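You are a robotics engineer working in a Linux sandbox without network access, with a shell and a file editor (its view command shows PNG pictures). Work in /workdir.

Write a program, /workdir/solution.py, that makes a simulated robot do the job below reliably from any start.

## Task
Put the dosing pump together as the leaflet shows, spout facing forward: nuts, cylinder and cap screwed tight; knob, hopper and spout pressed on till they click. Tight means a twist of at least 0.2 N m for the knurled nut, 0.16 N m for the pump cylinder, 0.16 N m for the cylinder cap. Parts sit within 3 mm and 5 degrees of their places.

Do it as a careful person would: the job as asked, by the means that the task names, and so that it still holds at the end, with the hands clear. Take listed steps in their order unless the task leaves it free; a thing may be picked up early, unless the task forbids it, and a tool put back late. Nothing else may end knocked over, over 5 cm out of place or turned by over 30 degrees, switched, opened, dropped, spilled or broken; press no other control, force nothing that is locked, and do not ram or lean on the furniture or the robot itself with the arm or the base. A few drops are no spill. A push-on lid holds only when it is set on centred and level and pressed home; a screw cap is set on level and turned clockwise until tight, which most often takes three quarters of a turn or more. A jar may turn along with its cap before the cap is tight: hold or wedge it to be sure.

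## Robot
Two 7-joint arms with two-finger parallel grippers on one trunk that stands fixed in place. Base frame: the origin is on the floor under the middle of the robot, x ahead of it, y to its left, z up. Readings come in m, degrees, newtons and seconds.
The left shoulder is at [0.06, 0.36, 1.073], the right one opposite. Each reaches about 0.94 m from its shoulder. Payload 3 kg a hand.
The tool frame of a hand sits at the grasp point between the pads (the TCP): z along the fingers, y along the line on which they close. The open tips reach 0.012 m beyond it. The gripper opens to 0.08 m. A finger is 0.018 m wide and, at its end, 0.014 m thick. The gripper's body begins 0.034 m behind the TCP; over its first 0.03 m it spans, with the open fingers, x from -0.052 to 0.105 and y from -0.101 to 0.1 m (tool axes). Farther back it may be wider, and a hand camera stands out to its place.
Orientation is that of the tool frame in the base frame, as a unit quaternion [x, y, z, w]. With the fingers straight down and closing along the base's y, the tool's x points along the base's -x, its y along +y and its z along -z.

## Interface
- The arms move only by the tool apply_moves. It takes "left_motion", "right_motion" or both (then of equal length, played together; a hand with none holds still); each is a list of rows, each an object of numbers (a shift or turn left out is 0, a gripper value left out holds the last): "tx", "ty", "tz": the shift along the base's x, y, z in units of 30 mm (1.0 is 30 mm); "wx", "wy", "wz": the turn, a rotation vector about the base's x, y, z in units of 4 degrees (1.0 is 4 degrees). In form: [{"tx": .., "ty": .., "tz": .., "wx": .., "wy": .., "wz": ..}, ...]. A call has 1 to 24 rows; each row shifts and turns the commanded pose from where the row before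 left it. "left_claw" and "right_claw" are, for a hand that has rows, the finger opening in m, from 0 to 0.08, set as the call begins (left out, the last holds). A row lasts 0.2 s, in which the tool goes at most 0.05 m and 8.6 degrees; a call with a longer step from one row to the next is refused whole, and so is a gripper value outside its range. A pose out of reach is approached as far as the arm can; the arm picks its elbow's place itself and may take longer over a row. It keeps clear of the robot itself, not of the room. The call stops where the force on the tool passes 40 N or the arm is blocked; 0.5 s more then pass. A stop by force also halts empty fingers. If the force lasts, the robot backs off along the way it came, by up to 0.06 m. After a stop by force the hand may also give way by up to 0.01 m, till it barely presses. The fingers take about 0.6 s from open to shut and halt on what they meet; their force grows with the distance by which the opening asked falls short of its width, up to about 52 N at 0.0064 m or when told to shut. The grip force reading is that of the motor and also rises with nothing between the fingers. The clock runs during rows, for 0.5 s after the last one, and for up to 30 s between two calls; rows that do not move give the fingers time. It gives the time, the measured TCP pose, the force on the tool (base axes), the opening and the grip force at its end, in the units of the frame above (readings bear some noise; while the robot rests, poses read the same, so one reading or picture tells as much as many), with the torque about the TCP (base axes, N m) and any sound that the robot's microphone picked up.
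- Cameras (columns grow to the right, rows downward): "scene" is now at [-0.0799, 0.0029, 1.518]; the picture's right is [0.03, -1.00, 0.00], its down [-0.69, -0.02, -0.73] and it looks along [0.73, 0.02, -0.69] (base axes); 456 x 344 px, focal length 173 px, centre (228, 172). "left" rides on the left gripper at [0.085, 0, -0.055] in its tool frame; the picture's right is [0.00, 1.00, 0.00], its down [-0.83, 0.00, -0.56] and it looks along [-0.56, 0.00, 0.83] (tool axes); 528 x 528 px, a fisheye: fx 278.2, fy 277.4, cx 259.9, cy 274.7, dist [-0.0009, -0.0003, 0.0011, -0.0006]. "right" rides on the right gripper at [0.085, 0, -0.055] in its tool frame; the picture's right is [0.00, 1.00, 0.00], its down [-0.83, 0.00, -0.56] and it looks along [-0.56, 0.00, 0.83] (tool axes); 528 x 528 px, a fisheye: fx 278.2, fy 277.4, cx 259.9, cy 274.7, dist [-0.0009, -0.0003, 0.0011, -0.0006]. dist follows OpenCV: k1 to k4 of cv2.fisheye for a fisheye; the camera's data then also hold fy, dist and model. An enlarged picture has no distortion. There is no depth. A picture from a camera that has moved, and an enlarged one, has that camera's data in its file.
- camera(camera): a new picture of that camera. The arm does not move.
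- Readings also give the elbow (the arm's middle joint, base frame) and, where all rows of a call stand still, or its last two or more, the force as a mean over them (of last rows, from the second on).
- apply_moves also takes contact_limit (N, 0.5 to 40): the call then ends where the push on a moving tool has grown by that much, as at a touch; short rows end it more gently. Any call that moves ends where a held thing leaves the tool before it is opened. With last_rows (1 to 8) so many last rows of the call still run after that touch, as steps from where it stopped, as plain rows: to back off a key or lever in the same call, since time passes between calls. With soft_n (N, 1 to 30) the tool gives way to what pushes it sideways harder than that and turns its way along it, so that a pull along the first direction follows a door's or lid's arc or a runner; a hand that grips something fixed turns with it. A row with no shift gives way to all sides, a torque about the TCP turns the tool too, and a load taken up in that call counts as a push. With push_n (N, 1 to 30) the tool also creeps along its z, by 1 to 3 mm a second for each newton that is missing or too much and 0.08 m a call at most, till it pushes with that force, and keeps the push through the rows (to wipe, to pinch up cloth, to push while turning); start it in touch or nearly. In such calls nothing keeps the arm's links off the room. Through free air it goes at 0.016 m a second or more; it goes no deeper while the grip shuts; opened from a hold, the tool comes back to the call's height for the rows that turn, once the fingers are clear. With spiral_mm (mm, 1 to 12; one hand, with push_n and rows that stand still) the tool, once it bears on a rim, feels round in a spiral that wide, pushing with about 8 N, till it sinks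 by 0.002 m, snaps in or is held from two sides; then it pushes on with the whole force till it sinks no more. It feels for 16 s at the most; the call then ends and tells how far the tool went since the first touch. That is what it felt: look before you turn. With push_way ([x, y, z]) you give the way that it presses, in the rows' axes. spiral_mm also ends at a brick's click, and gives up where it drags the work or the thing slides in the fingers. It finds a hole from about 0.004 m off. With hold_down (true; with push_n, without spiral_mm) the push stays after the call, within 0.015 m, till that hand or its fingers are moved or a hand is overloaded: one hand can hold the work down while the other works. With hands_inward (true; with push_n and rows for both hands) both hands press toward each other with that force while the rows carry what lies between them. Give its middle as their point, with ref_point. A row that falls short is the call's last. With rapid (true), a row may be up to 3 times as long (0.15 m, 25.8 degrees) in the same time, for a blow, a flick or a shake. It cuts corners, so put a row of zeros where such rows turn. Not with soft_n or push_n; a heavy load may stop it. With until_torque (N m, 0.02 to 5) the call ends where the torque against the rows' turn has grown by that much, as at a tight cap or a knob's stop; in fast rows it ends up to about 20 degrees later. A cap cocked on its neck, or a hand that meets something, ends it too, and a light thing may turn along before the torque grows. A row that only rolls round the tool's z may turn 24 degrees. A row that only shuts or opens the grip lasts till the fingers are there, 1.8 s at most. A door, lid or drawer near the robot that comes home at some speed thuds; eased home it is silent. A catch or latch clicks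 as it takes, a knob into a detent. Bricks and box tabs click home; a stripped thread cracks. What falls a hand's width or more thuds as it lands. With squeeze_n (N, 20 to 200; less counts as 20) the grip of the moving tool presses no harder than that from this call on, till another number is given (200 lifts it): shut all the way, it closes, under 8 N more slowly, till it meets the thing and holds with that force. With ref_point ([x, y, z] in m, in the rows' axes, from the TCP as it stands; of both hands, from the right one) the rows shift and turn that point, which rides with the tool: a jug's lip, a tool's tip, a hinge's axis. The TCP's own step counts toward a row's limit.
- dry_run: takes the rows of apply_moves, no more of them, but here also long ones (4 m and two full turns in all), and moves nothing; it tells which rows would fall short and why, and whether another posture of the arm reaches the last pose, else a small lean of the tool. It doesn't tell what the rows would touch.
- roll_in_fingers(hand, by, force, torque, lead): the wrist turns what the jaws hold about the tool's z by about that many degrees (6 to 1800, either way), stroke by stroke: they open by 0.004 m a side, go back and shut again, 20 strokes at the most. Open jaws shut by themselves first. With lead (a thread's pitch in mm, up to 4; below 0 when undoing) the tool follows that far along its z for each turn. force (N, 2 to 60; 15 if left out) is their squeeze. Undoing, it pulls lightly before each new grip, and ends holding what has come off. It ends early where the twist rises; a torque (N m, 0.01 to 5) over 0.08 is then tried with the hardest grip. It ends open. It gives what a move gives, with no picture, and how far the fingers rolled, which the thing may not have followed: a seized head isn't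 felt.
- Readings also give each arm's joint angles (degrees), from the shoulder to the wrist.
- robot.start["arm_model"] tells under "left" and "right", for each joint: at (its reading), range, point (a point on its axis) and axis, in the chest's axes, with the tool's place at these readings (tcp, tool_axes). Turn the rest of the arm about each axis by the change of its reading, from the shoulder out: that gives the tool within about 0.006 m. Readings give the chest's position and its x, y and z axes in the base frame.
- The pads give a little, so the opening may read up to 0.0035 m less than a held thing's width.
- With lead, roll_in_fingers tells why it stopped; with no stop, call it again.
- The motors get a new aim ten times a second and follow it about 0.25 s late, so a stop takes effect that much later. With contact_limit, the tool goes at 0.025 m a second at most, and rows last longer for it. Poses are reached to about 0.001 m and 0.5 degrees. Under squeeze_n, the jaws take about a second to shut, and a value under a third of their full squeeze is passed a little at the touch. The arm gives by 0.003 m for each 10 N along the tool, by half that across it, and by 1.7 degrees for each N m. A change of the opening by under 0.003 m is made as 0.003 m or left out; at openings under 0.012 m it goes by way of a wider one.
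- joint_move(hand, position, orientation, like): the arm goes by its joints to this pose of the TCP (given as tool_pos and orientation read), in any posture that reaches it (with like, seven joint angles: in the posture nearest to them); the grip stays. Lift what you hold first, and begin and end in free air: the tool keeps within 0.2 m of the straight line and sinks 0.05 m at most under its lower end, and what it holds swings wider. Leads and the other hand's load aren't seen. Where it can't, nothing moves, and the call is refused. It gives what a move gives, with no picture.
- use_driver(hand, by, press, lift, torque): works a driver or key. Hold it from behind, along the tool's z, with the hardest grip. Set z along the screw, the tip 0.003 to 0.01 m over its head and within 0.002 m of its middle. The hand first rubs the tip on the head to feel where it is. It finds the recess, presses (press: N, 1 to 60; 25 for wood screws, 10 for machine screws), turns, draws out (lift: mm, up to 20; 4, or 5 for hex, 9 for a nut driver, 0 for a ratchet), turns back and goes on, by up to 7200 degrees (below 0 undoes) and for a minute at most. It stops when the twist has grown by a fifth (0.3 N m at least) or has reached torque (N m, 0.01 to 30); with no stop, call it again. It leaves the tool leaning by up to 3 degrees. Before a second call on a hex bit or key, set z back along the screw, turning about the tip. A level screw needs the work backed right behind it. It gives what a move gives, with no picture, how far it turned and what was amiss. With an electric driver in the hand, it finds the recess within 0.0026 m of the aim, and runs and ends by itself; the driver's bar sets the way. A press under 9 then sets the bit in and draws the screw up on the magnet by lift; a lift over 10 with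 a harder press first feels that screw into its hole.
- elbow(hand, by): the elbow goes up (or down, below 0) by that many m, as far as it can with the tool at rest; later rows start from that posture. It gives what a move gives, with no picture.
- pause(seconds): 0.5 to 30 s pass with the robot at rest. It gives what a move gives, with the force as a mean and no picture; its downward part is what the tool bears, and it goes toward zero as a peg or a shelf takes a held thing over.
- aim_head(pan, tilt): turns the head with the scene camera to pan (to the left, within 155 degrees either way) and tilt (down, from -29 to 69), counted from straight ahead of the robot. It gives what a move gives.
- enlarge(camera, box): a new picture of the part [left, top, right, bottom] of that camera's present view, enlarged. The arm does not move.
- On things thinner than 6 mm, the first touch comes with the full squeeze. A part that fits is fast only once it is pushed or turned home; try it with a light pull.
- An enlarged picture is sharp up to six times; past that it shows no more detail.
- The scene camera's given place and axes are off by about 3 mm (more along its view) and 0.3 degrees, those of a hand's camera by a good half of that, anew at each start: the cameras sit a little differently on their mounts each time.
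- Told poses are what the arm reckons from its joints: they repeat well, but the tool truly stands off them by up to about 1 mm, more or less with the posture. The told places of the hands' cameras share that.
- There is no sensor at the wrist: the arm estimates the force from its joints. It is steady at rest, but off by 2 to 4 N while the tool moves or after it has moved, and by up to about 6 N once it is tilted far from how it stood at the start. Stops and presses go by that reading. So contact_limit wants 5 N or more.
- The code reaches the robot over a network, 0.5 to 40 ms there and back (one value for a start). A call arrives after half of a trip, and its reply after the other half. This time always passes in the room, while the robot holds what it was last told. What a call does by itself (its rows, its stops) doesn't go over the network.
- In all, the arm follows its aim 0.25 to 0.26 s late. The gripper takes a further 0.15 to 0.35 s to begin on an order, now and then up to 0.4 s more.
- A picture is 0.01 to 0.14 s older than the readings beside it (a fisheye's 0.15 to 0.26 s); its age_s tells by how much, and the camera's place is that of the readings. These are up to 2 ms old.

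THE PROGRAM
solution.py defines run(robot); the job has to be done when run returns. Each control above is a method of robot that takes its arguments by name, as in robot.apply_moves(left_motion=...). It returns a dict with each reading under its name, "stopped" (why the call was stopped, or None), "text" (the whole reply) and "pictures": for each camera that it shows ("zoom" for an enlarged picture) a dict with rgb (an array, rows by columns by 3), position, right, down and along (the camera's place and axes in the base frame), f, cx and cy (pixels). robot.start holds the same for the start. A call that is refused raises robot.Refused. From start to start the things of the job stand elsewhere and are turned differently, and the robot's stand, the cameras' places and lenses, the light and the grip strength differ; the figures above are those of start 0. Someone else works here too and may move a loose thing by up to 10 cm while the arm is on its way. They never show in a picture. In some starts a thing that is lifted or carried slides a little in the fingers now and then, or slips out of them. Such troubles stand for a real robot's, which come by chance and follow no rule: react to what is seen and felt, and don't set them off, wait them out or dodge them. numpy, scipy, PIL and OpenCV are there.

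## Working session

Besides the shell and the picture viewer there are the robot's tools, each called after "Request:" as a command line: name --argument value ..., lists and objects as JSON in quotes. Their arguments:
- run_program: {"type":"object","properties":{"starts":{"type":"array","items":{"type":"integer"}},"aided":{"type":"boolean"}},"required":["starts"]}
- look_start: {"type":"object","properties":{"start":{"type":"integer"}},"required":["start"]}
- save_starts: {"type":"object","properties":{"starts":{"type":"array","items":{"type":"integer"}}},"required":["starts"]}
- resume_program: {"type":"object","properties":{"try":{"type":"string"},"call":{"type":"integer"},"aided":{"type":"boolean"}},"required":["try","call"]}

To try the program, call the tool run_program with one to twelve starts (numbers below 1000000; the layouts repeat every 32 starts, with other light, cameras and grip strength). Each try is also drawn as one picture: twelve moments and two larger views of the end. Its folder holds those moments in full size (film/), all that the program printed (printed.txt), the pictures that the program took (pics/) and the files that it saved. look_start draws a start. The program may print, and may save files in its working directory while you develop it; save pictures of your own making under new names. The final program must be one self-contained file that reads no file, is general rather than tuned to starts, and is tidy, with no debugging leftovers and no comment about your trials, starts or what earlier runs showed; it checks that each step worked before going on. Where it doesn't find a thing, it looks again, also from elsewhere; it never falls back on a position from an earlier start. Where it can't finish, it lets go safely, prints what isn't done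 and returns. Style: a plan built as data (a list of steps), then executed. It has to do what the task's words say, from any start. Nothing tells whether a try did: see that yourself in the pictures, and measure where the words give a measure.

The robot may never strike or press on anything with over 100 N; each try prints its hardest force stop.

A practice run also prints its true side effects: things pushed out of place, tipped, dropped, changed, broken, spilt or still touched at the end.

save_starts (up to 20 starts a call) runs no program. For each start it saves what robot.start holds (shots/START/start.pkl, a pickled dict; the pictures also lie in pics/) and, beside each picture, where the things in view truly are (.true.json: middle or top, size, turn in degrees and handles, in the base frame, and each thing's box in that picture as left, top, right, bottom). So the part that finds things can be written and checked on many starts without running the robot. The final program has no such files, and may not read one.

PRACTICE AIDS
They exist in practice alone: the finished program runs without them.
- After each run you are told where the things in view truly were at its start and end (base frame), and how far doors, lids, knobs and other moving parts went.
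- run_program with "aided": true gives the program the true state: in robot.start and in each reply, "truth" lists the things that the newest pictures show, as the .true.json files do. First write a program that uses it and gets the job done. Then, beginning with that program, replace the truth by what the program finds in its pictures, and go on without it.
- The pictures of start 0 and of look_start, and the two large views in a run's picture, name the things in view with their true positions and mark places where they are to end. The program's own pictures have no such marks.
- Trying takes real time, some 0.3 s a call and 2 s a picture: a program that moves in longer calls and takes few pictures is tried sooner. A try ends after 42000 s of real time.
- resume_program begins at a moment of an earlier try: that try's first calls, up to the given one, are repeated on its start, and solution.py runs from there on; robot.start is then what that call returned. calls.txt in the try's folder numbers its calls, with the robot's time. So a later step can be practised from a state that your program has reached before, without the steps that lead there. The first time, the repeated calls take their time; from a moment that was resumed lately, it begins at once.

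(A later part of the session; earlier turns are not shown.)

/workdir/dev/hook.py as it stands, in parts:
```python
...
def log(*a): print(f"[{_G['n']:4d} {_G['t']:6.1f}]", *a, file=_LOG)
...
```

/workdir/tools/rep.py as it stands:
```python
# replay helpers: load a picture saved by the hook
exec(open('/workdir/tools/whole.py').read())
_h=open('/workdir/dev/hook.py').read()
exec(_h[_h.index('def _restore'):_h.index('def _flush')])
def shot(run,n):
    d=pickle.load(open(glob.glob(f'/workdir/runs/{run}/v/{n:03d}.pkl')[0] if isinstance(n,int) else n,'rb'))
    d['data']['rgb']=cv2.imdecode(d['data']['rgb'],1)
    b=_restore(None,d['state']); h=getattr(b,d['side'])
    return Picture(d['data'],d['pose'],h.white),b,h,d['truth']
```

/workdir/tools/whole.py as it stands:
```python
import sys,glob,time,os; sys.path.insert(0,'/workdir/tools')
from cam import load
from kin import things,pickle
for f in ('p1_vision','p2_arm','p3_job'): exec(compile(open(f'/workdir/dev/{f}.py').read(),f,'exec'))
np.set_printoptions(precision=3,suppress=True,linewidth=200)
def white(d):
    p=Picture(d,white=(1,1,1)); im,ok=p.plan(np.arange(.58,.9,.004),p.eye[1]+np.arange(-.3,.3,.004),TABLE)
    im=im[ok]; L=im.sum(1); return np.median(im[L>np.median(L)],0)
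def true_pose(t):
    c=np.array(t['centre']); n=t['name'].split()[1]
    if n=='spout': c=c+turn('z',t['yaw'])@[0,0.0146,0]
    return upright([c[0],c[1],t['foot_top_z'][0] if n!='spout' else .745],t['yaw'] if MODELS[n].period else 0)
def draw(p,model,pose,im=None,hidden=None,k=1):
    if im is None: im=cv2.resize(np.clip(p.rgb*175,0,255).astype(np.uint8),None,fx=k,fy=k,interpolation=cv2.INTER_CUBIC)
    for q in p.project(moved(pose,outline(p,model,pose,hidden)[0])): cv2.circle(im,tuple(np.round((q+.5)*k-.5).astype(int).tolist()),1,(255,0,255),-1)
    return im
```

```bash
cd /workdir; cat > tools/lg.sh <<'EOF'
#!/bin/bash
# lg.sh run first_step [last_step] [maxlines]
a=$2; b=$((${3:-$2}+1))
awk -v a="=== step $a:" -v b="=== step $b:" 'index($0,a){p=1} index($0,b){p=0} p' /workdir/runs/$1/log.txt | sed -E 's/ stops so far[^s]*st at [0-9]+ N//; s/stopped in row ([0-9]+) \([a-z]+ hand\): the force on the tool changed.*/STOP-contact r\1/; s/; the commanded pose is now.*//; s/\(the readings are from.*//; s/ apply / /; s/ ez[0-9.]+//; s/^\[ *([0-9]+) +([0-9]+)\.[0-9]\] +/\1 /; s/contact_limit/cl/; s/squeeze_n/sq/; s/[{}'"'"']//g; s/ col 0.00//; s/ tilt 0$//; s/, /,/g; s/ (left|right) (closeup|view) f[0-9]+//' | awk '/picture/{pic=$3; next} {if(pic!="" && /fit/){printf "p%s ",pic; pic=""} print}' | cut -c1-${W:-210} | head -${4:-200}
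EOF
chmod +x tools/lg.sh
grep -h -B1 "met something on the way to the cover" runs/029_start{4,5,6}/log.txt | grep apply | cut -c1-110; echo; tools/lg.sh 029_start4 9 9 14;  echo; tools/lg.sh 029_start9 2 2; echo; tools/lg.sh 029_start10 1 2
```

```text
[ 136  217.5]   L apply r2 dt2.2 {'contact_limit': 8} [742.7, 358.2, 763.9] y1 l-0 q7 -2 ez1.22 F [-0.5, -0.3,
[ 144  235.2]   L apply r2 dt2.3 {'contact_limit': 8} [742.3, 357.1, 763.4] y1 l-0 q7 -3 ez1.22 F [-0.5, 2.0, 
[ 117  181.7]   L apply r2 dt2.2 {'contact_limit': 8} [733.9, 209.4, 764.2] y-178 l0 q7 -148 ez1.20 F [1.9, 0.
[ 127  205.3]   L apply r2 dt2.3 {'contact_limit': 8} [734.3, 210.6, 764.1] y-178 l0 q7 -148 ez1.20 F [1.1, 1.
[ 137  228.5]   L apply r2 dt2.1 {'contact_limit': 8} [735.0, 208.1, 764.6] y-178 l0 q7 -148 ez1.20 F [1.9, 1.
[ 145  232.7]   L apply r2 dt2.1 {'contact_limit': 8} [704.4, 316.5, 764.0] y-4 l-0 q7 -3 ez1.25 F [0.6, 1.3, 
[ 153  248.9]   L apply r2 dt2.1 {'contact_limit': 8} [704.0, 314.6, 763.7] y-4 l0 q7 -2 ez1.25 F [-1.1, 3.0, 
[ 161  265.4]   L apply r2 dt2.2 {'contact_limit': 8} [705.1, 316.2, 763.6] y-4 l0 q7 -2 ez1.25 F [-0.8, 2.0, 

167 === step 9: setting the nut in on the IN side and screwing it tight   cpu 22 wall 808
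168 L r19 dt4.6  [498.8,419.6,1000.1] y-127 l-0 q7 -139 F [-2.6,0.8,-1.3] w57.7
169 R r17 dt4.0 claw: 0.048 [663.5,-278.3,806.1] y-30 l0 q7 36 F [0.0,0.0,-0.4] w47.6
p49 170 fit nut sup 0.95 col 1.00 at [663.3,-279.2,745.0] yaw 0.0 tilt 0.0 shift [0.5,-0.4,-0.0] | err [0.3,-0.2] z -0.0 yaw 0.0
171 R r2 dt2.4 cl: 8 [663.3,-278.5,761.0] y-30 l0 q7 35 F [-0.3,-1.7,0.6] w47.6
172 R r2 dt1.3 sq: 30,claw: 0.0 [663.3,-278.5,761.1] y-30 l0 q7 35 F [-0.2,-1.6,0.4] w26.9
173 R r3 dt1.1  [662.9,-278.7,781.5] y-30 l0 q7 35 F [0.2,-0.5,-1.8] w26.9
174 R r14 dt3.4  [746.6,9.1,860.8] y-14 l0 q7 43 F [1.3,0.2,-1.3] w26.9
p50 175 fit nut sup 0.90 col 1.00 at [747.0,8.8,844.7] yaw 16.0 tilt 0.1 shift [0.0,-0.2,-0.0] | err [-0.0,-0.2] z -0.3 yaw 0.0
p51 176 fit stand sup 0.26 at [655.8,7.9,740.0] yaw -178.5 tilt 0.0 shift [2.0,1.8,0.0] | err [-1.2,0.9] z 0.0 yaw 0.5
176 >>> Setback in setting the nut in on the IN side and screwing it tight: the stand is not where it was
177 R r3 dt2.3 cl: 20 [746.7,8.8,890.0] y-14 l0 q7 43 F [0.1,0.4,-2.2] w26.9
178 R r6 dt1.7  [747.2,7.6,859.5] y-14 l-0 q7 43 F [-0.3,0.4,-2.3] w26.9
p52 179 fit nut sup 0.89 col 1.00 at [747.4,7.3,843.4] yaw 16.0 tilt 0.5 shift [0.0,0.0,-0.0] | err [-0.5,0.3] z 0.4 yaw 0.0

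26 === step 2: setting the block in   cpu 12 wall 117
27 L r21 dt6.5 claw: 0.064 [683.3,417.1,879.0] y26 l-10 q7 12 F [0.9,1.0,1.4] w63.7
p15 28 fit block sup 0.86 col 1.00 at [683.4,417.0,744.1] yaw 26.4 tilt 0.0 shift [0.4,0.1,-0.9] | err [-0.6,-0.0] z -0.9 yaw 0.4
28 fit block sup 0.42 col 0.87 at [662.2,406.5,744.9] yaw 26.4 tilt 0.0 shift [-0.8,2.1,-0.1] | err [-21.8,-10.5] z -0.1 yaw 0.4
29 L r3 dt1.3  [683.4,417.0,804.7] y26 l-10 q7 10 F [-0.1,1.5,0.8] w63.7
30 L r2 dt1.9 cl: 8 [683.7,417.5,769.3] y26 l-10 q7 10 F [-1.0,-0.4,1.3] w63.7
31 L r2 dt2.0 sq: 200,claw: 0.0 [683.6,417.6,768.9] y26 l-10 q7 10 F [1.0,0.6,1.4] w47.9
32 L r3 dt1.2  [682.7,417.0,789.0] y26 l-10 q7 10 F [0.4,1.0,-4.6] w47.9
33 L r17 dt3.9  [631.8,77.2,868.4] y19 l-10 q7 36 F [-0.3,1.6,-4.1] w47.9
p16 34 fit block sup 0.89 col 0.72 at [631.6,77.1,843.4] yaw 19.0 tilt 0.2 shift [0.3,0.1,-1.1] | err [-0.4,0.2] z -0.6 yaw -0.0
p17 35 fit stand sup 0.54 at [669.5,-29.6,740.0] yaw 19.1 tilt 0.0 shift [1.1,2.1,-0.0] | err [0.5,1.4] z -0.0 yaw 0.1
36 L r4 dt1.5  [670.0,-29.0,863.5] y19 l-10 q7 44 F [0.5,1.7,-2.0] w47.9
37 L r3 dt1.1  [670.0,-29.7,848.9] y19 l-10 q7 44 F [-1.6,-1.5,-1.8] w47.9
38 L r4 dt1.9 cl: 16 [669.9,-29.8,830.4] y19 l-10 q7 44 F [-1.8,1.0,1.9] w47.9 STOP-contact r2
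39 L r3 dt1.4 cl: 16 [670.2,-29.6,823.9] y19 l-10 q7 44 F [1.7,-1.2,1.2] w47.9 STOP-contact r1
40 L r1 dt1.1 claw: 0.0579 [670.1,-29.7,823.9] y19 l-10 q7 44 F [-1.0,-0.7,2.8] w58.1
41 L r6 dt1.8  [669.8,-29.1,933.9] y19 l-10 q7 46 F [-1.7,-0.4,-1.3] w58.1
p18 42 fit stand sup 0.24 at [670.2,-30.0,740.0] yaw 18.9 tilt 0.0 shift [0.7,-0.5,0.0] | err [1.2,1.0] z 0.0 yaw -0.1
42 >>> Setback in setting the block in: the stand is not where it was
43 L r1 dt1.2 claw: 0.0701 [669.9,-29.1,933.8] y19 l-10 q7 46 F [-1.7,-0.3,-1.3] w70.0
44 L r3 dt2.1 cl: 20 [670.0,-28.5,963.6] y19 l-9 q7 46 F [-1.9,-0.4,-2.2] w70.0
45 L r7 dt2.0 claw: 0.08 [628.9,-28.9,1010.3] y0 l0 q7 34 F [0.0,0.2,0.4] w79.9
p19 46 fit stand sup 0.27 at [672.7,-30.5,739.9] yaw 19.6 tilt 0.0 shift [5.7,-0.9,-0.1] | err [3.7,0.5] z -0.1 yaw 0.6
46 fit stand sup 0.21 at [646.5,-38.8,739.8] yaw 19.0 tilt 0.0 shift [2.0,3.2,-0.2] | err [-22.5,-7.8] z -0.2 yaw -0.0
46 fit stand sup 0.12 at [690.0,-24.2,740.0] yaw 12.6 tilt 0.0 shift [-2.0,2.9,-0.0] | err [21.0,6.8] z -0.0 yaw -6.4
46 fit stand sup 0.27 at [672.7,-30.3,739.9] yaw 19.5 tilt 0.0 shift [3.2,-0.8,-0.1] | err [3.7,0.7] z -0.1 yaw 0.5
47 L r5 dt3.4 claw: 0.08 [619.5,50.1,1010.1] y0 l0 q7 29 F [-0.7,0.6,1.2] w79.9
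p20 48 fit stand sup 0.21 at [672.7,-34.2,740.4] yaw 21.2 tilt 0.0 shift [7.7,-4.2,0.4] | err [3.7,-3.2] z 0.4 yaw 2.2
48 fit stand sup 0.10 at [636.4,29.7,740.0] yaw -159.3 tilt 0.0 shift [-8.6,-2.8,-0.0] | err [-32.6,60.7] z -0.0 yaw -178.3
48 fit stand sup 0.25 at [672.3,-30.6,740.0] yaw 18.8 tilt 0.0 shift [2.8,-1.0,0.0] | err [3.3,0.4] z 0.0 yaw -0.2
49 L r15 dt5.4  [498.8,419.9,1000.4] y37 l1 q7 35 F [0.2,0.1,1.8] w79.9
50 R r12 dt3.0 claw: 0.08 [620.5,-200.2,1009.5] y-0 l0 q7 17 F [-1.5,0.3,-0.9] w79.9
p21 51 fit stand sup 0.21 at [674.7,-28.4,740.3] yaw 19.4 tilt 0.0 shift [7.2,4.1,0.3] | err [5.7,2.6] z 0.3 yaw 0.4
51 fit stand sup 0.15 at [691.8,-36.7,740.0] yaw 15.2 tilt 0.0 shift [-0.7,-6.7,-0.0] | err [22.8,-5.7] z -0.0 yaw -3.8
51 fit stand sup 0.18 at [691.1,-94.3,740.0] yaw 17.1 tilt 0.0 shift [3.6,3.2,-0.0] | err [22.1,-63.3] z -0.0 yaw -1.9
51 fit stand sup 0.21 at [675.2,-28.2,740.2] yaw 19.4 tilt 0.0 shift [5.6,1.4,0.2] | err [6.2,2.8] z 0.2 yaw 0.4
52 R r11 dt4.6 claw: 0.08 [724.2,8.1,1009.7] y-0 l0 q7 33 F [-2.0,-1.0,1.6] w79.9
p22 53 fit stand sup 0.17 at [666.3,-32.8,740.2] yaw 19.7 tilt 0.0 shift [-3.7,-2.8,0.2] | err [-2.7,-1.8] z 0.2 yaw 0.7
53 fit stand sup 0.16 at [696.4,-21.9,739.9] yaw 18.1 tilt 0.0 shift [1.4,5.6,-0.1] | err [27.4,9.1] z -0.1 yaw -0.9
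53 fit stand sup 0.13 at [706.7,-3.2,739.9] yaw 20.0 tilt 0.0 shift [-3.3,1.8,-0.1] | err [37.7,27.8] z -0.1 yaw 1.0
53 fit stand sup 0.19 at [666.5,-32.1,740.0] yaw 19.3 tilt 0.0 shift [-3.0,-2.5,0.0] | err [-2.5,-1.1] z 0.0 yaw 0.3
54 R r11 dt4.6 claw: 0.08 [799.6,-200.4,1010.4] y-0 l0 q7 15 F [-2.3,-0.1,1.0] w79.9
p23 55 fit stand sup 0.28 at [672.6,-27.7,740.0] yaw 20.6 tilt 0.0 shift [2.6,2.3,0.0] | err [3.6,3.3] z 0.0 yaw 1.6
55 fit stand sup 0.16 at [666.2,-59.6,740.0] yaw 39.1 tilt 0.0 shift [-6.3,-4.6,-0.0] | err [-2.8,-28.6] z -0.0 yaw 20.1
55 fit stand sup 0.08 at [785.3,-97.0,740.0] yaw -175.8 tilt 0.0 shift [-7.2,-4.5,0.0] | err [116.3,-66.0] z 0.0 yaw 165.2
55 fit stand sup 0.28 at [672.6,-27.7,740.0] yaw 20.6 tilt 0.0 shift [3.1,1.9,0.0] | err [3.6,3.3] z 0.0 yaw 1.6
56 R r15 dt5.3  [499.7,-419.9,1000.3] y-20 l0 q7 12 F [-3.3,0.2,0.5] w79.9
57 L r9 dt2.3 claw: 0.08 [619.3,298.9,1009.9] y0 l0 q7 5 F [-0.2,1.2,0.4] w79.9
p24 58 fit stand sup 0.24 at [753.2,305.4,740.2] yaw 26.1 tilt 0.0 shift [8.2,-9.6,0.2] | err [84.2,336.4] z 0.2 yaw 7.1
58 fit stand sup 0.15 at [743.1,288.5,740.0] yaw 39.6 tilt 0.0 shift [-6.9,-1.5,0.0] | err [74.1,319.5] z 0.0 yaw 20.6
58 fit stand sup 0.21 at [726.6,290.2,740.0] yaw 30.8 tilt 0.0 shift [1.6,-4.8,-0.0] | err [57.6,321.2] z -0.0 yaw 11.8
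58 fit stand sup 0.29 at [669.8,-32.9,740.1] yaw 18.9 tilt 0.0 shift [0.2,-3.3,0.1] | err [0.8,-1.9] z 0.1 yaw -0.1
59 L r8 dt3.9 claw: 0.08 [799.1,299.9,1009.9] y0 l0 q7 1 F [1.1,0.5,0.8] w79.9
p25 60 fit stand sup 0.21 at [743.0,320.0,740.0] yaw 24.6 tilt 0.0 shift [0.5,5.0,-0.0] | err [74.0,351.0] z -0.0 yaw 5.6
60 fit stand sup 0.17 at [727.9,284.0,740.0] yaw 30.8 tilt 0.0 shift [-4.6,-6.0,-0.0] | err [58.9,315.0] z -0.0 yaw 11.8
60 fit stand sup 0.33 at [668.4,-32.3,740.1] yaw 18.0 tilt 0.0 shift [-1.1,-2.7,0.1] | err [-0.6,-1.3] z 0.1 yaw -1.0
61 L r15 dt5.3  [499.5,419.8,999.9] y13 l1 q7 10 F [-0.4,0.6,0.1] w79.9
62 R r9 dt2.3 claw: 0.08 [619.8,-449.7,1009.9] y-0 l0 q7 -9 F [-2.6,0.3,-0.1] w79.9
p26 63 fit stand sup 0.22 at [817.3,-283.7,740.0] yaw -81.8 tilt 0.0 shift [2.3,-3.7,0.0] | err [148.3,-252.7] z 0.0 yaw -100.8
63 fit stand sup 0.16 at [703.7,-329.4,740.0] yaw 24.1 tilt 0.0 shift [-6.3,-1.9,0.0] | err [34.7,-298.4] z 0.0 yaw 5.1
63 fit stand sup 0.32 at [671.0,-27.1,740.0] yaw 19.1 tilt 0.0 shift [1.5,2.5,-0.0] | err [2.0,3.9] z -0.0 yaw 0.1
64 R r8 dt3.9 claw: 0.08 [799.5,-450.0,1009.9] y0 l0 q7 -8 F [-1.0,-0.5,-0.8] w79.9
p27 65 fit stand sup 0.13 at [796.2,-287.1,740.0] yaw 108.1 tilt 0.0 shift [1.2,-4.6,0.0] | err [127.2,-256.1] z 0.0 yaw 89.1
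65 fit stand sup 0.19 at [827.8,-285.2,740.0] yaw 102.2 tilt 0.0 shift [7.8,-5.2,-0.0] | err [158.8,-254.2] z -0.0 yaw 83.2
65 fit stand sup 0.10 at [853.9,-344.5,740.0] yaw -154.2 tilt 0.0 shift [-8.6,5.5,-0.0] | err [184.9,-313.5] z -0.0 yaw -173.2
65 fit stand sup 0.85 at [669.2,-27.8,740.0] yaw 19.5 tilt 0.0 shift [-0.3,1.7,-0.0] | err [0.2,3.2] z -0.0 yaw 0.5
p28 66 fit stand sup 0.39 at [670.5,-29.0,740.0] yaw 18.8 tilt 0.0 shift [1.3,-1.2,-0.0] | err [1.5,2.0] z -0.0 yaw -0.2
66 fit block sup 0.10 col 0.38 at [670.4,-29.0,751.5] yaw 18.7 tilt 0.1 shift [-0.1,-0.0,-2.5] | err [1.4,1.0] z -41.5 yaw -0.3 tilt 4
66 >>> Done: setting the block in

16 === step 1: bringing the stand within reach   cpu 10 wall 69
17 L r15 dt5.4  [500.5,420.3,1000.0] y33 l-0 q7 29 F [0.5,-0.3,0.2] w79.9
18 R r21 dt4.8 claw: 0.04 [783.8,-88.0,859.4] y90 l-0 q7 -64 F [-2.9,-1.8,0.8] w40.0
p13 19 fit stand sup 0.46 at [800.1,4.4,740.0] yaw 78.6 tilt 0.0 shift [-1.7,1.6,-0.0] | err [-0.9,0.4] z -0.0 yaw 0.6
20 R r3 dt3.0 cl: 8 [782.1,-86.6,799.9] y90 l-0 q7 -64 F [-0.5,-0.4,2.1] w40.0
21 R r2 dt1.6 sq: 200,claw: 0.0 [781.8,-86.6,799.9] y90 l-0 q7 -64 F [-2.9,-1.3,2.0] w7.8
22 R r5 dt6.4 cl: 36 [643.4,-86.9,802.6] y90 l-0 q7 -56 F [4.5,1.9,-13.4] w7.8
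23 R r3 dt1.2  [643.3,-86.8,802.6] y90 l-0 q7 -56 F [-0.2,-1.9,3.8] w7.8
24 R r1 dt1.5 claw: 0.04 [643.4,-86.8,802.7] y90 l-0 q7 -56 F [0.6,-0.9,-0.5] w39.7
25 R r2 dt1.0  [642.2,-86.9,845.0] y90 l-0 q7 -57 F [-1.0,-0.9,-0.2] w39.7
26 R r19 dt4.3 claw: 0.08 [622.2,4.7,1009.8] y-0 l-0 q7 35 F [-0.9,-1.2,0.3] w79.7
p14 27 fit stand sup 0.69 at [708.9,-20.0,739.5] yaw 45.4 tilt 0.0 shift [-0.3,-1.9,-0.5] | err [0.9,-1.0] z -0.5 yaw 0.4
27 fit stand sup 0.22 at [729.0,0.7,739.9] yaw 44.8 tilt 0.0 shift [2.3,-1.2,-0.1] | err [21.0,19.7] z -0.1 yaw -0.2
27 fit stand sup 0.22 at [694.7,-34.7,739.8] yaw 45.3 tilt 0.0 shift [5.4,0.9,-0.2] | err [-13.3,-15.7] z -0.2 yaw 0.3
27 fit stand sup 0.23 at [660.4,6.1,742.6] yaw 78.8 tilt 0.0 shift [-1.3,1.8,-0.1] | err [-47.6,25.1] z 2.6 yaw 33.8
28 R r18 dt6.0  [500.8,-420.3,1000.4] y-41 l0 q7 35 F [-1.5,0.7,-0.3] w79.7
29 L r21 dt4.8 claw: 0.04 [774.5,45.7,860.2] y50 l-0 q7 72 F [0.7,-0.5,-0.5] w40.0
p15 30 fit stand sup 0.61 at [707.6,-18.3,740.0] yaw 44.8 tilt 0.0 shift [-1.3,1.7,-0.0] | err [-0.4,0.7] z -0.0 yaw -0.2
31 L r3 dt3.0 cl: 8 [774.4,47.3,799.9] y50 l-0 q7 71 F [0.7,-1.3,-0.2] w40.0
32 L r2 dt1.6 sq: 200,claw: 0.0 [774.0,47.8,799.9] y50 l-0 q7 71 F [-1.6,0.0,0.5] w8.1
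33 L r4 dt4.9 cl: 36 [686.3,96.8,805.4] y50 l0 q7 70 F [1.4,-2.5,-16.1] w7.8
34 L r3 dt1.2  [687.9,97.8,801.0] y50 l-1 q7 69 F [2.7,0.4,-11.1] w7.8
35 L r1 dt1.1 claw: 0.04 [687.8,97.4,800.3] y50 l0 q7 69 F [0.0,0.0,0.7] w40.0
36 L r2 dt1.0  [688.0,97.4,844.4] y50 l0 q7 70 F [2.1,-0.3,-0.3] w40.0
37 L r15 dt3.5 claw: 0.08 [582.2,31.7,1009.8] y-0 l0 q7 32 F [1.1,-1.0,0.2] w79.9
p16 38 fit stand sup 0.69 at [660.5,8.2,739.5] yaw 72.2 tilt 0.0 shift [1.1,-1.1,-0.5] | err [0.5,-0.7] z -0.5 yaw 0.2
38 fit stand sup 0.20 at [651.4,-22.6,740.0] yaw 72.2 tilt 0.0 shift [-2.9,-7.0,0.0] | err [-8.6,-31.6] z 0.0 yaw 0.2
38 fit stand sup 0.16 at [668.7,31.0,740.0] yaw 72.1 tilt 0.0 shift [1.9,-3.3,-0.0] | err [8.7,22.0] z -0.0 yaw 0.1
38 fit stand sup 0.31 at [621.7,31.3,740.4] yaw 44.5 tilt 0.0 shift [-0.1,-0.6,0.1] | err [-38.3,22.3] z 0.4 yaw -27.5
38 >>> Done: bringing the stand within reach
38 === step 2: setting the block in   cpu 14 wall 200
39 L r18 dt6.0 claw: 0.064 [769.8,389.8,878.5] y-3 l-10 q7 -8 F [0.6,0.3,-0.7] w64.0
p17 40 fit block sup 0.94 col 1.00 at [769.0,389.5,744.4] yaw 177.5 tilt 0.0 shift [0.4,0.4,-0.5] | err [1.0,-0.5] z -0.6 yaw -0.5
40 fit block sup 0.40 col 0.99 at [790.2,388.6,744.6] yaw 177.6 tilt 0.0 shift [-0.9,-3.0,-0.3] | err [22.2,-1.4] z -0.4 yaw -0.4
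41 L r3 dt1.3  [769.8,389.4,803.7] y-3 l-10 q7 -8 F [1.4,0.0,0.3] w64.0
42 L r2 dt1.9 cl: 8 [769.6,389.3,768.3] y-3 l-10 q7 -8 F [1.1,-0.2,0.0] w64.0
43 L r2 dt1.9 sq: 200,claw: 0.0 [769.6,389.4,768.4] y-3 l-10 q7 -8 F [0.6,-0.1,1.3] w48.1
44 L r3 dt1.1  [769.8,389.8,788.1] y-3 l-10 q7 -8 F [2.2,0.3,-4.1] w48.1
45 L r20 dt4.8  [552.3,42.9,867.3] y-108 l-10 q7 -59 F [0.9,-0.4,-2.9] w48.1
p18 46 fit block sup 0.82 col 0.71 at [552.6,43.9,842.9] yaw 71.9 tilt 0.3 shift [0.3,0.4,-1.0] | err [-0.3,-0.0] z -0.1 yaw -0.1
p19 47 fit stand sup 0.56 at [657.5,8.9,740.0] yaw 71.5 tilt 0.0 shift [-3.0,0.7,-0.0] | err [-2.5,-0.1] z -0.0 yaw -0.5
48 L r4 dt1.5  [657.7,7.8,862.8] y-109 l-10 q7 -64 F [-0.3,0.2,-4.1] w48.1
49 L r3 dt1.1  [657.4,8.4,848.1] y-109 l-10 q7 -63 F [1.1,-1.5,-2.7] w48.1
50 L r2 dt1.0  [656.6,7.5,849.0] y-109 l-10 q7 -63 F [-0.1,-0.7,-3.7] w48.1
51 L r2 dt0.9  [657.7,7.9,847.4] y-109 l-10 q7 -63 F [-0.5,-0.6,-3.9] w48.1
52 L r4 dt1.6 cl: 16 [658.0,9.2,836.7] y-108 l-10 q7 -63 F [0.0,1.4,-1.4] w48.1 STOP-contact r2
53 L r3 dt1.2 cl: 16 [658.1,9.2,836.6] y-108 l-10 q7 -63 F [-0.1,1.5,-0.7] w48.1 STOP-contact r1
54 L r1 dt1.4 claw: 0.0581 [658.1,9.1,836.9] y-108 l-10 q7 -63 F [-0.7,-1.1,1.2] w58.1
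55 L r6 dt1.7  [656.9,8.3,946.4] y-108 l-10 q7 -66 F [-0.8,0.4,-0.5] w58.1
p20 56 fit stand sup 0.22 at [658.5,11.4,740.0] yaw 71.5 tilt 0.0 shift [1.1,2.4,0.0] | err [-1.5,2.4] z 0.0 yaw -0.5
56 >>> Setback in setting the block in: the stand is not where it was
57 L r1 dt1.3 claw: 0.0701 [657.0,8.3,946.3] y-108 l-10 q7 -66 F [-0.8,0.3,-0.4] w69.9
58 L r3 dt2.1 cl: 20 [657.3,8.0,976.8] y-108 l-10 q7 -67 F [-0.4,-0.9,0.7] w69.9
59 L r18 dt4.1 claw: 0.08 [618.1,7.8,1010.5] y-0 l-0 q7 32 F [1.1,-0.3,0.3] w79.9
p21 60 fit stand sup 0.17 at [664.7,15.6,740.0] yaw 71.2 tilt 0.0 shift [7.3,9.2,0.0] | err [4.7,6.6] z 0.0 yaw -0.8
60 fit stand sup 0.17 at [597.2,23.1,740.2] yaw -106.8 tilt 0.0 shift [-2.8,-5.9,0.2] | err [-62.8,14.1] z 0.2 yaw -178.8
60 fit stand sup 0.18 at [669.7,53.3,740.0] yaw 73.0 tilt 0.0 shift [-0.3,9.3,0.0] | err [9.7,44.3] z 0.0 yaw 1.0
60 fit stand sup 0.17 at [664.7,15.6,740.1] yaw 71.2 tilt 0.0 shift [7.2,6.7,0.1] | err [4.7,6.6] z 0.1 yaw -0.8
61 L r5 dt3.4 claw: 0.08 [620.8,49.2,1010.8] y-0 l-0 q7 29 F [0.4,-0.9,0.6] w79.9
p22 62 fit stand sup 0.15 at [600.3,28.6,740.0] yaw -107.1 tilt 0.0 shift [0.3,1.1,0.0] | err [-59.7,19.6] z 0.0 yaw -179.1
62 fit stand sup 0.16 at [663.8,14.4,740.1] yaw 71.7 tilt 0.0 shift [8.8,4.4,0.1] | err [3.8,5.4] z 0.1 yaw -0.3
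62 fit stand sup 0.15 at [664.3,14.3,740.0] yaw 71.1 tilt 0.0 shift [6.8,5.4,0.0] | err [4.3,5.3] z 0.0 yaw -0.9
63 L r8 dt3.9 claw: 0.08 [761.8,65.1,1010.1] y0 l-0 q7 23 F [0.1,-0.2,0.1] w79.9
p23 64 fit stand sup 0.15 at [677.5,15.7,739.9] yaw 64.3 tilt 0.0 shift [7.5,3.2,-0.1] | err [17.5,6.7] z -0.1 yaw -7.7
64 fit stand sup 0.13 at [668.6,33.7,740.0] yaw 67.8 tilt 0.0 shift [-3.9,-3.8,-0.0] | err [8.6,24.7] z -0.0 yaw -4.2
64 fit stand sup 0.12 at [715.7,-109.1,740.0] yaw -108.3 tilt 0.0 shift [5.7,10.9,0.0] | err [55.7,-118.1] z 0.0 yaw 179.7
64 fit stand sup 0.21 at [661.9,14.0,740.0] yaw 72.9 tilt 0.0 shift [4.4,5.1,-0.0] | err [1.9,5.0] z -0.0 yaw 0.9
65 L r18 dt5.8  [500.4,419.1,1000.6] y30 l-0 q7 26 F [1.0,-0.8,0.2] w79.9
66 R r12 dt3.0 claw: 0.08 [620.3,-200.2,1009.0] y-0 l0 q7 16 F [-3.1,-1.8,0.4] w79.7
p24 67 fit stand sup 0.14 at [655.9,-21.4,740.0] yaw 72.7 tilt 0.0 shift [8.4,11.1,0.0] | err [-4.1,-30.4] z 0.0 yaw 0.7
67 fit stand sup 0.26 at [664.0,18.4,740.0] yaw 72.1 tilt 0.0 shift [6.5,9.5,0.0] | err [4.0,9.4] z 0.0 yaw 0.1
68 R r8 dt3.9 claw: 0.08 [799.8,-200.7,1009.4] y-0 l0 q7 12 F [-0.9,-0.2,-1.6] w79.7
p25 69 fit stand sup 0.20 at [794.6,-307.4,740.0] yaw -77.0 tilt 0.0 shift [-0.4,0.1,-0.0] | err [134.6,-316.4] z -0.0 yaw -149.0
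69 fit stand sup 0.34 at [660.4,10.4,740.0] yaw 72.0 tilt 0.0 shift [3.0,1.5,-0.0] | err [0.4,1.4] z -0.0 yaw 0.0
70 R r15 dt5.2  [499.8,-420.1,1000.2] y-20 l0 q7 14 F [-2.2,-0.9,0.8] w79.7
71 L r9 dt2.3 claw: 0.08 [621.0,299.0,1010.0] y-0 l-0 q7 5 F [1.9,-0.7,0.8] w79.9
p26 72 fit stand sup 0.21 at [774.7,277.1,740.0] yaw -4.4 tilt 0.0 shift [-2.8,4.6,0.0] | err [114.7,268.1] z 0.0 yaw -76.4
72 fit stand sup 0.23 at [766.8,248.5,740.0] yaw 4.1 tilt 0.0 shift [6.8,-4.0,-0.0] | err [106.8,239.5] z -0.0 yaw -67.9
72 fit stand sup 0.26 at [662.3,6.7,739.9] yaw 72.3 tilt 0.0 shift [4.9,-2.2,-0.1] | err [2.3,-2.3] z -0.1 yaw 0.3
73 L r8 dt3.9 claw: 0.08 [801.1,298.8,1010.4] y-0 l-0 q7 2 F [1.2,-0.2,-0.9] w79.9
p27 74 fit stand sup 0.20 at [768.6,272.7,739.9] yaw -2.6 tilt 0.0 shift [-3.9,2.7,-0.1] | err [108.6,263.7] z -0.1 yaw -74.6
74 fit stand sup 0.17 at [741.1,257.6,739.9] yaw 0.0 tilt 0.0 shift [-6.4,-2.4,-0.1] | err [81.1,248.6] z -0.1 yaw -72.0
74 fit stand sup 0.17 at [768.7,239.0,739.9] yaw -17.1 tilt 0.0 shift [-1.3,-6.0,-0.1] | err [108.7,230.0] z -0.1 yaw -89.1
74 fit stand sup 0.36 at [658.0,2.5,740.0] yaw 72.0 tilt 0.0 shift [0.5,-6.5,-0.0] | err [-2.0,-6.5] z -0.0 yaw -0.0
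p28 75 fit stand sup 0.31 at [657.7,0.1,740.0] yaw 72.1 tilt 0.0 shift [-0.2,-2.4,-0.0] | err [-2.3,-8.9] z -0.0 yaw 0.1
75 fit block sup 0.23 col 0.98 at [657.3,0.2,754.9] yaw 71.3 tilt 0.6 shift [-0.4,0.1,0.9] | err [-0.5,-10.7] z -42.1 yaw 0.3 tilt 8
75 >>> Done: setting the block in
```

```bash
cd /workdir && wc -l dev/*.py && ls
```

```text
    34 dev/base.py
    19 dev/e1.py
    38 dev/e2.py
    24 dev/e3.py
    26 dev/e4.py
     7 dev/e5.py
    21 dev/e6.py
   129 dev/hook.py
    18 dev/hook_skip.py
   509 dev/p1_old.py
   589 dev/p1_vision.py
   252 dev/p2_arm.py
    93 dev/p2_old.py
   683 dev/p3_job.py
   105 dev/x0.py
    24 dev/x1.py
    39 dev/x10.py
    25 dev/x11.py
    49 dev/x12.py
    32 dev/x13.py
    26 dev/x2.py
     5 dev/x3.py
    39 dev/x4.py
    12 dev/x5.py
    24 dev/x6.py
    21 dev/x7.py
    24 dev/x8.py
    24 dev/x9.py
  2891 total
data
dev
pics
runs
shots
solution.py
start0
tools
```

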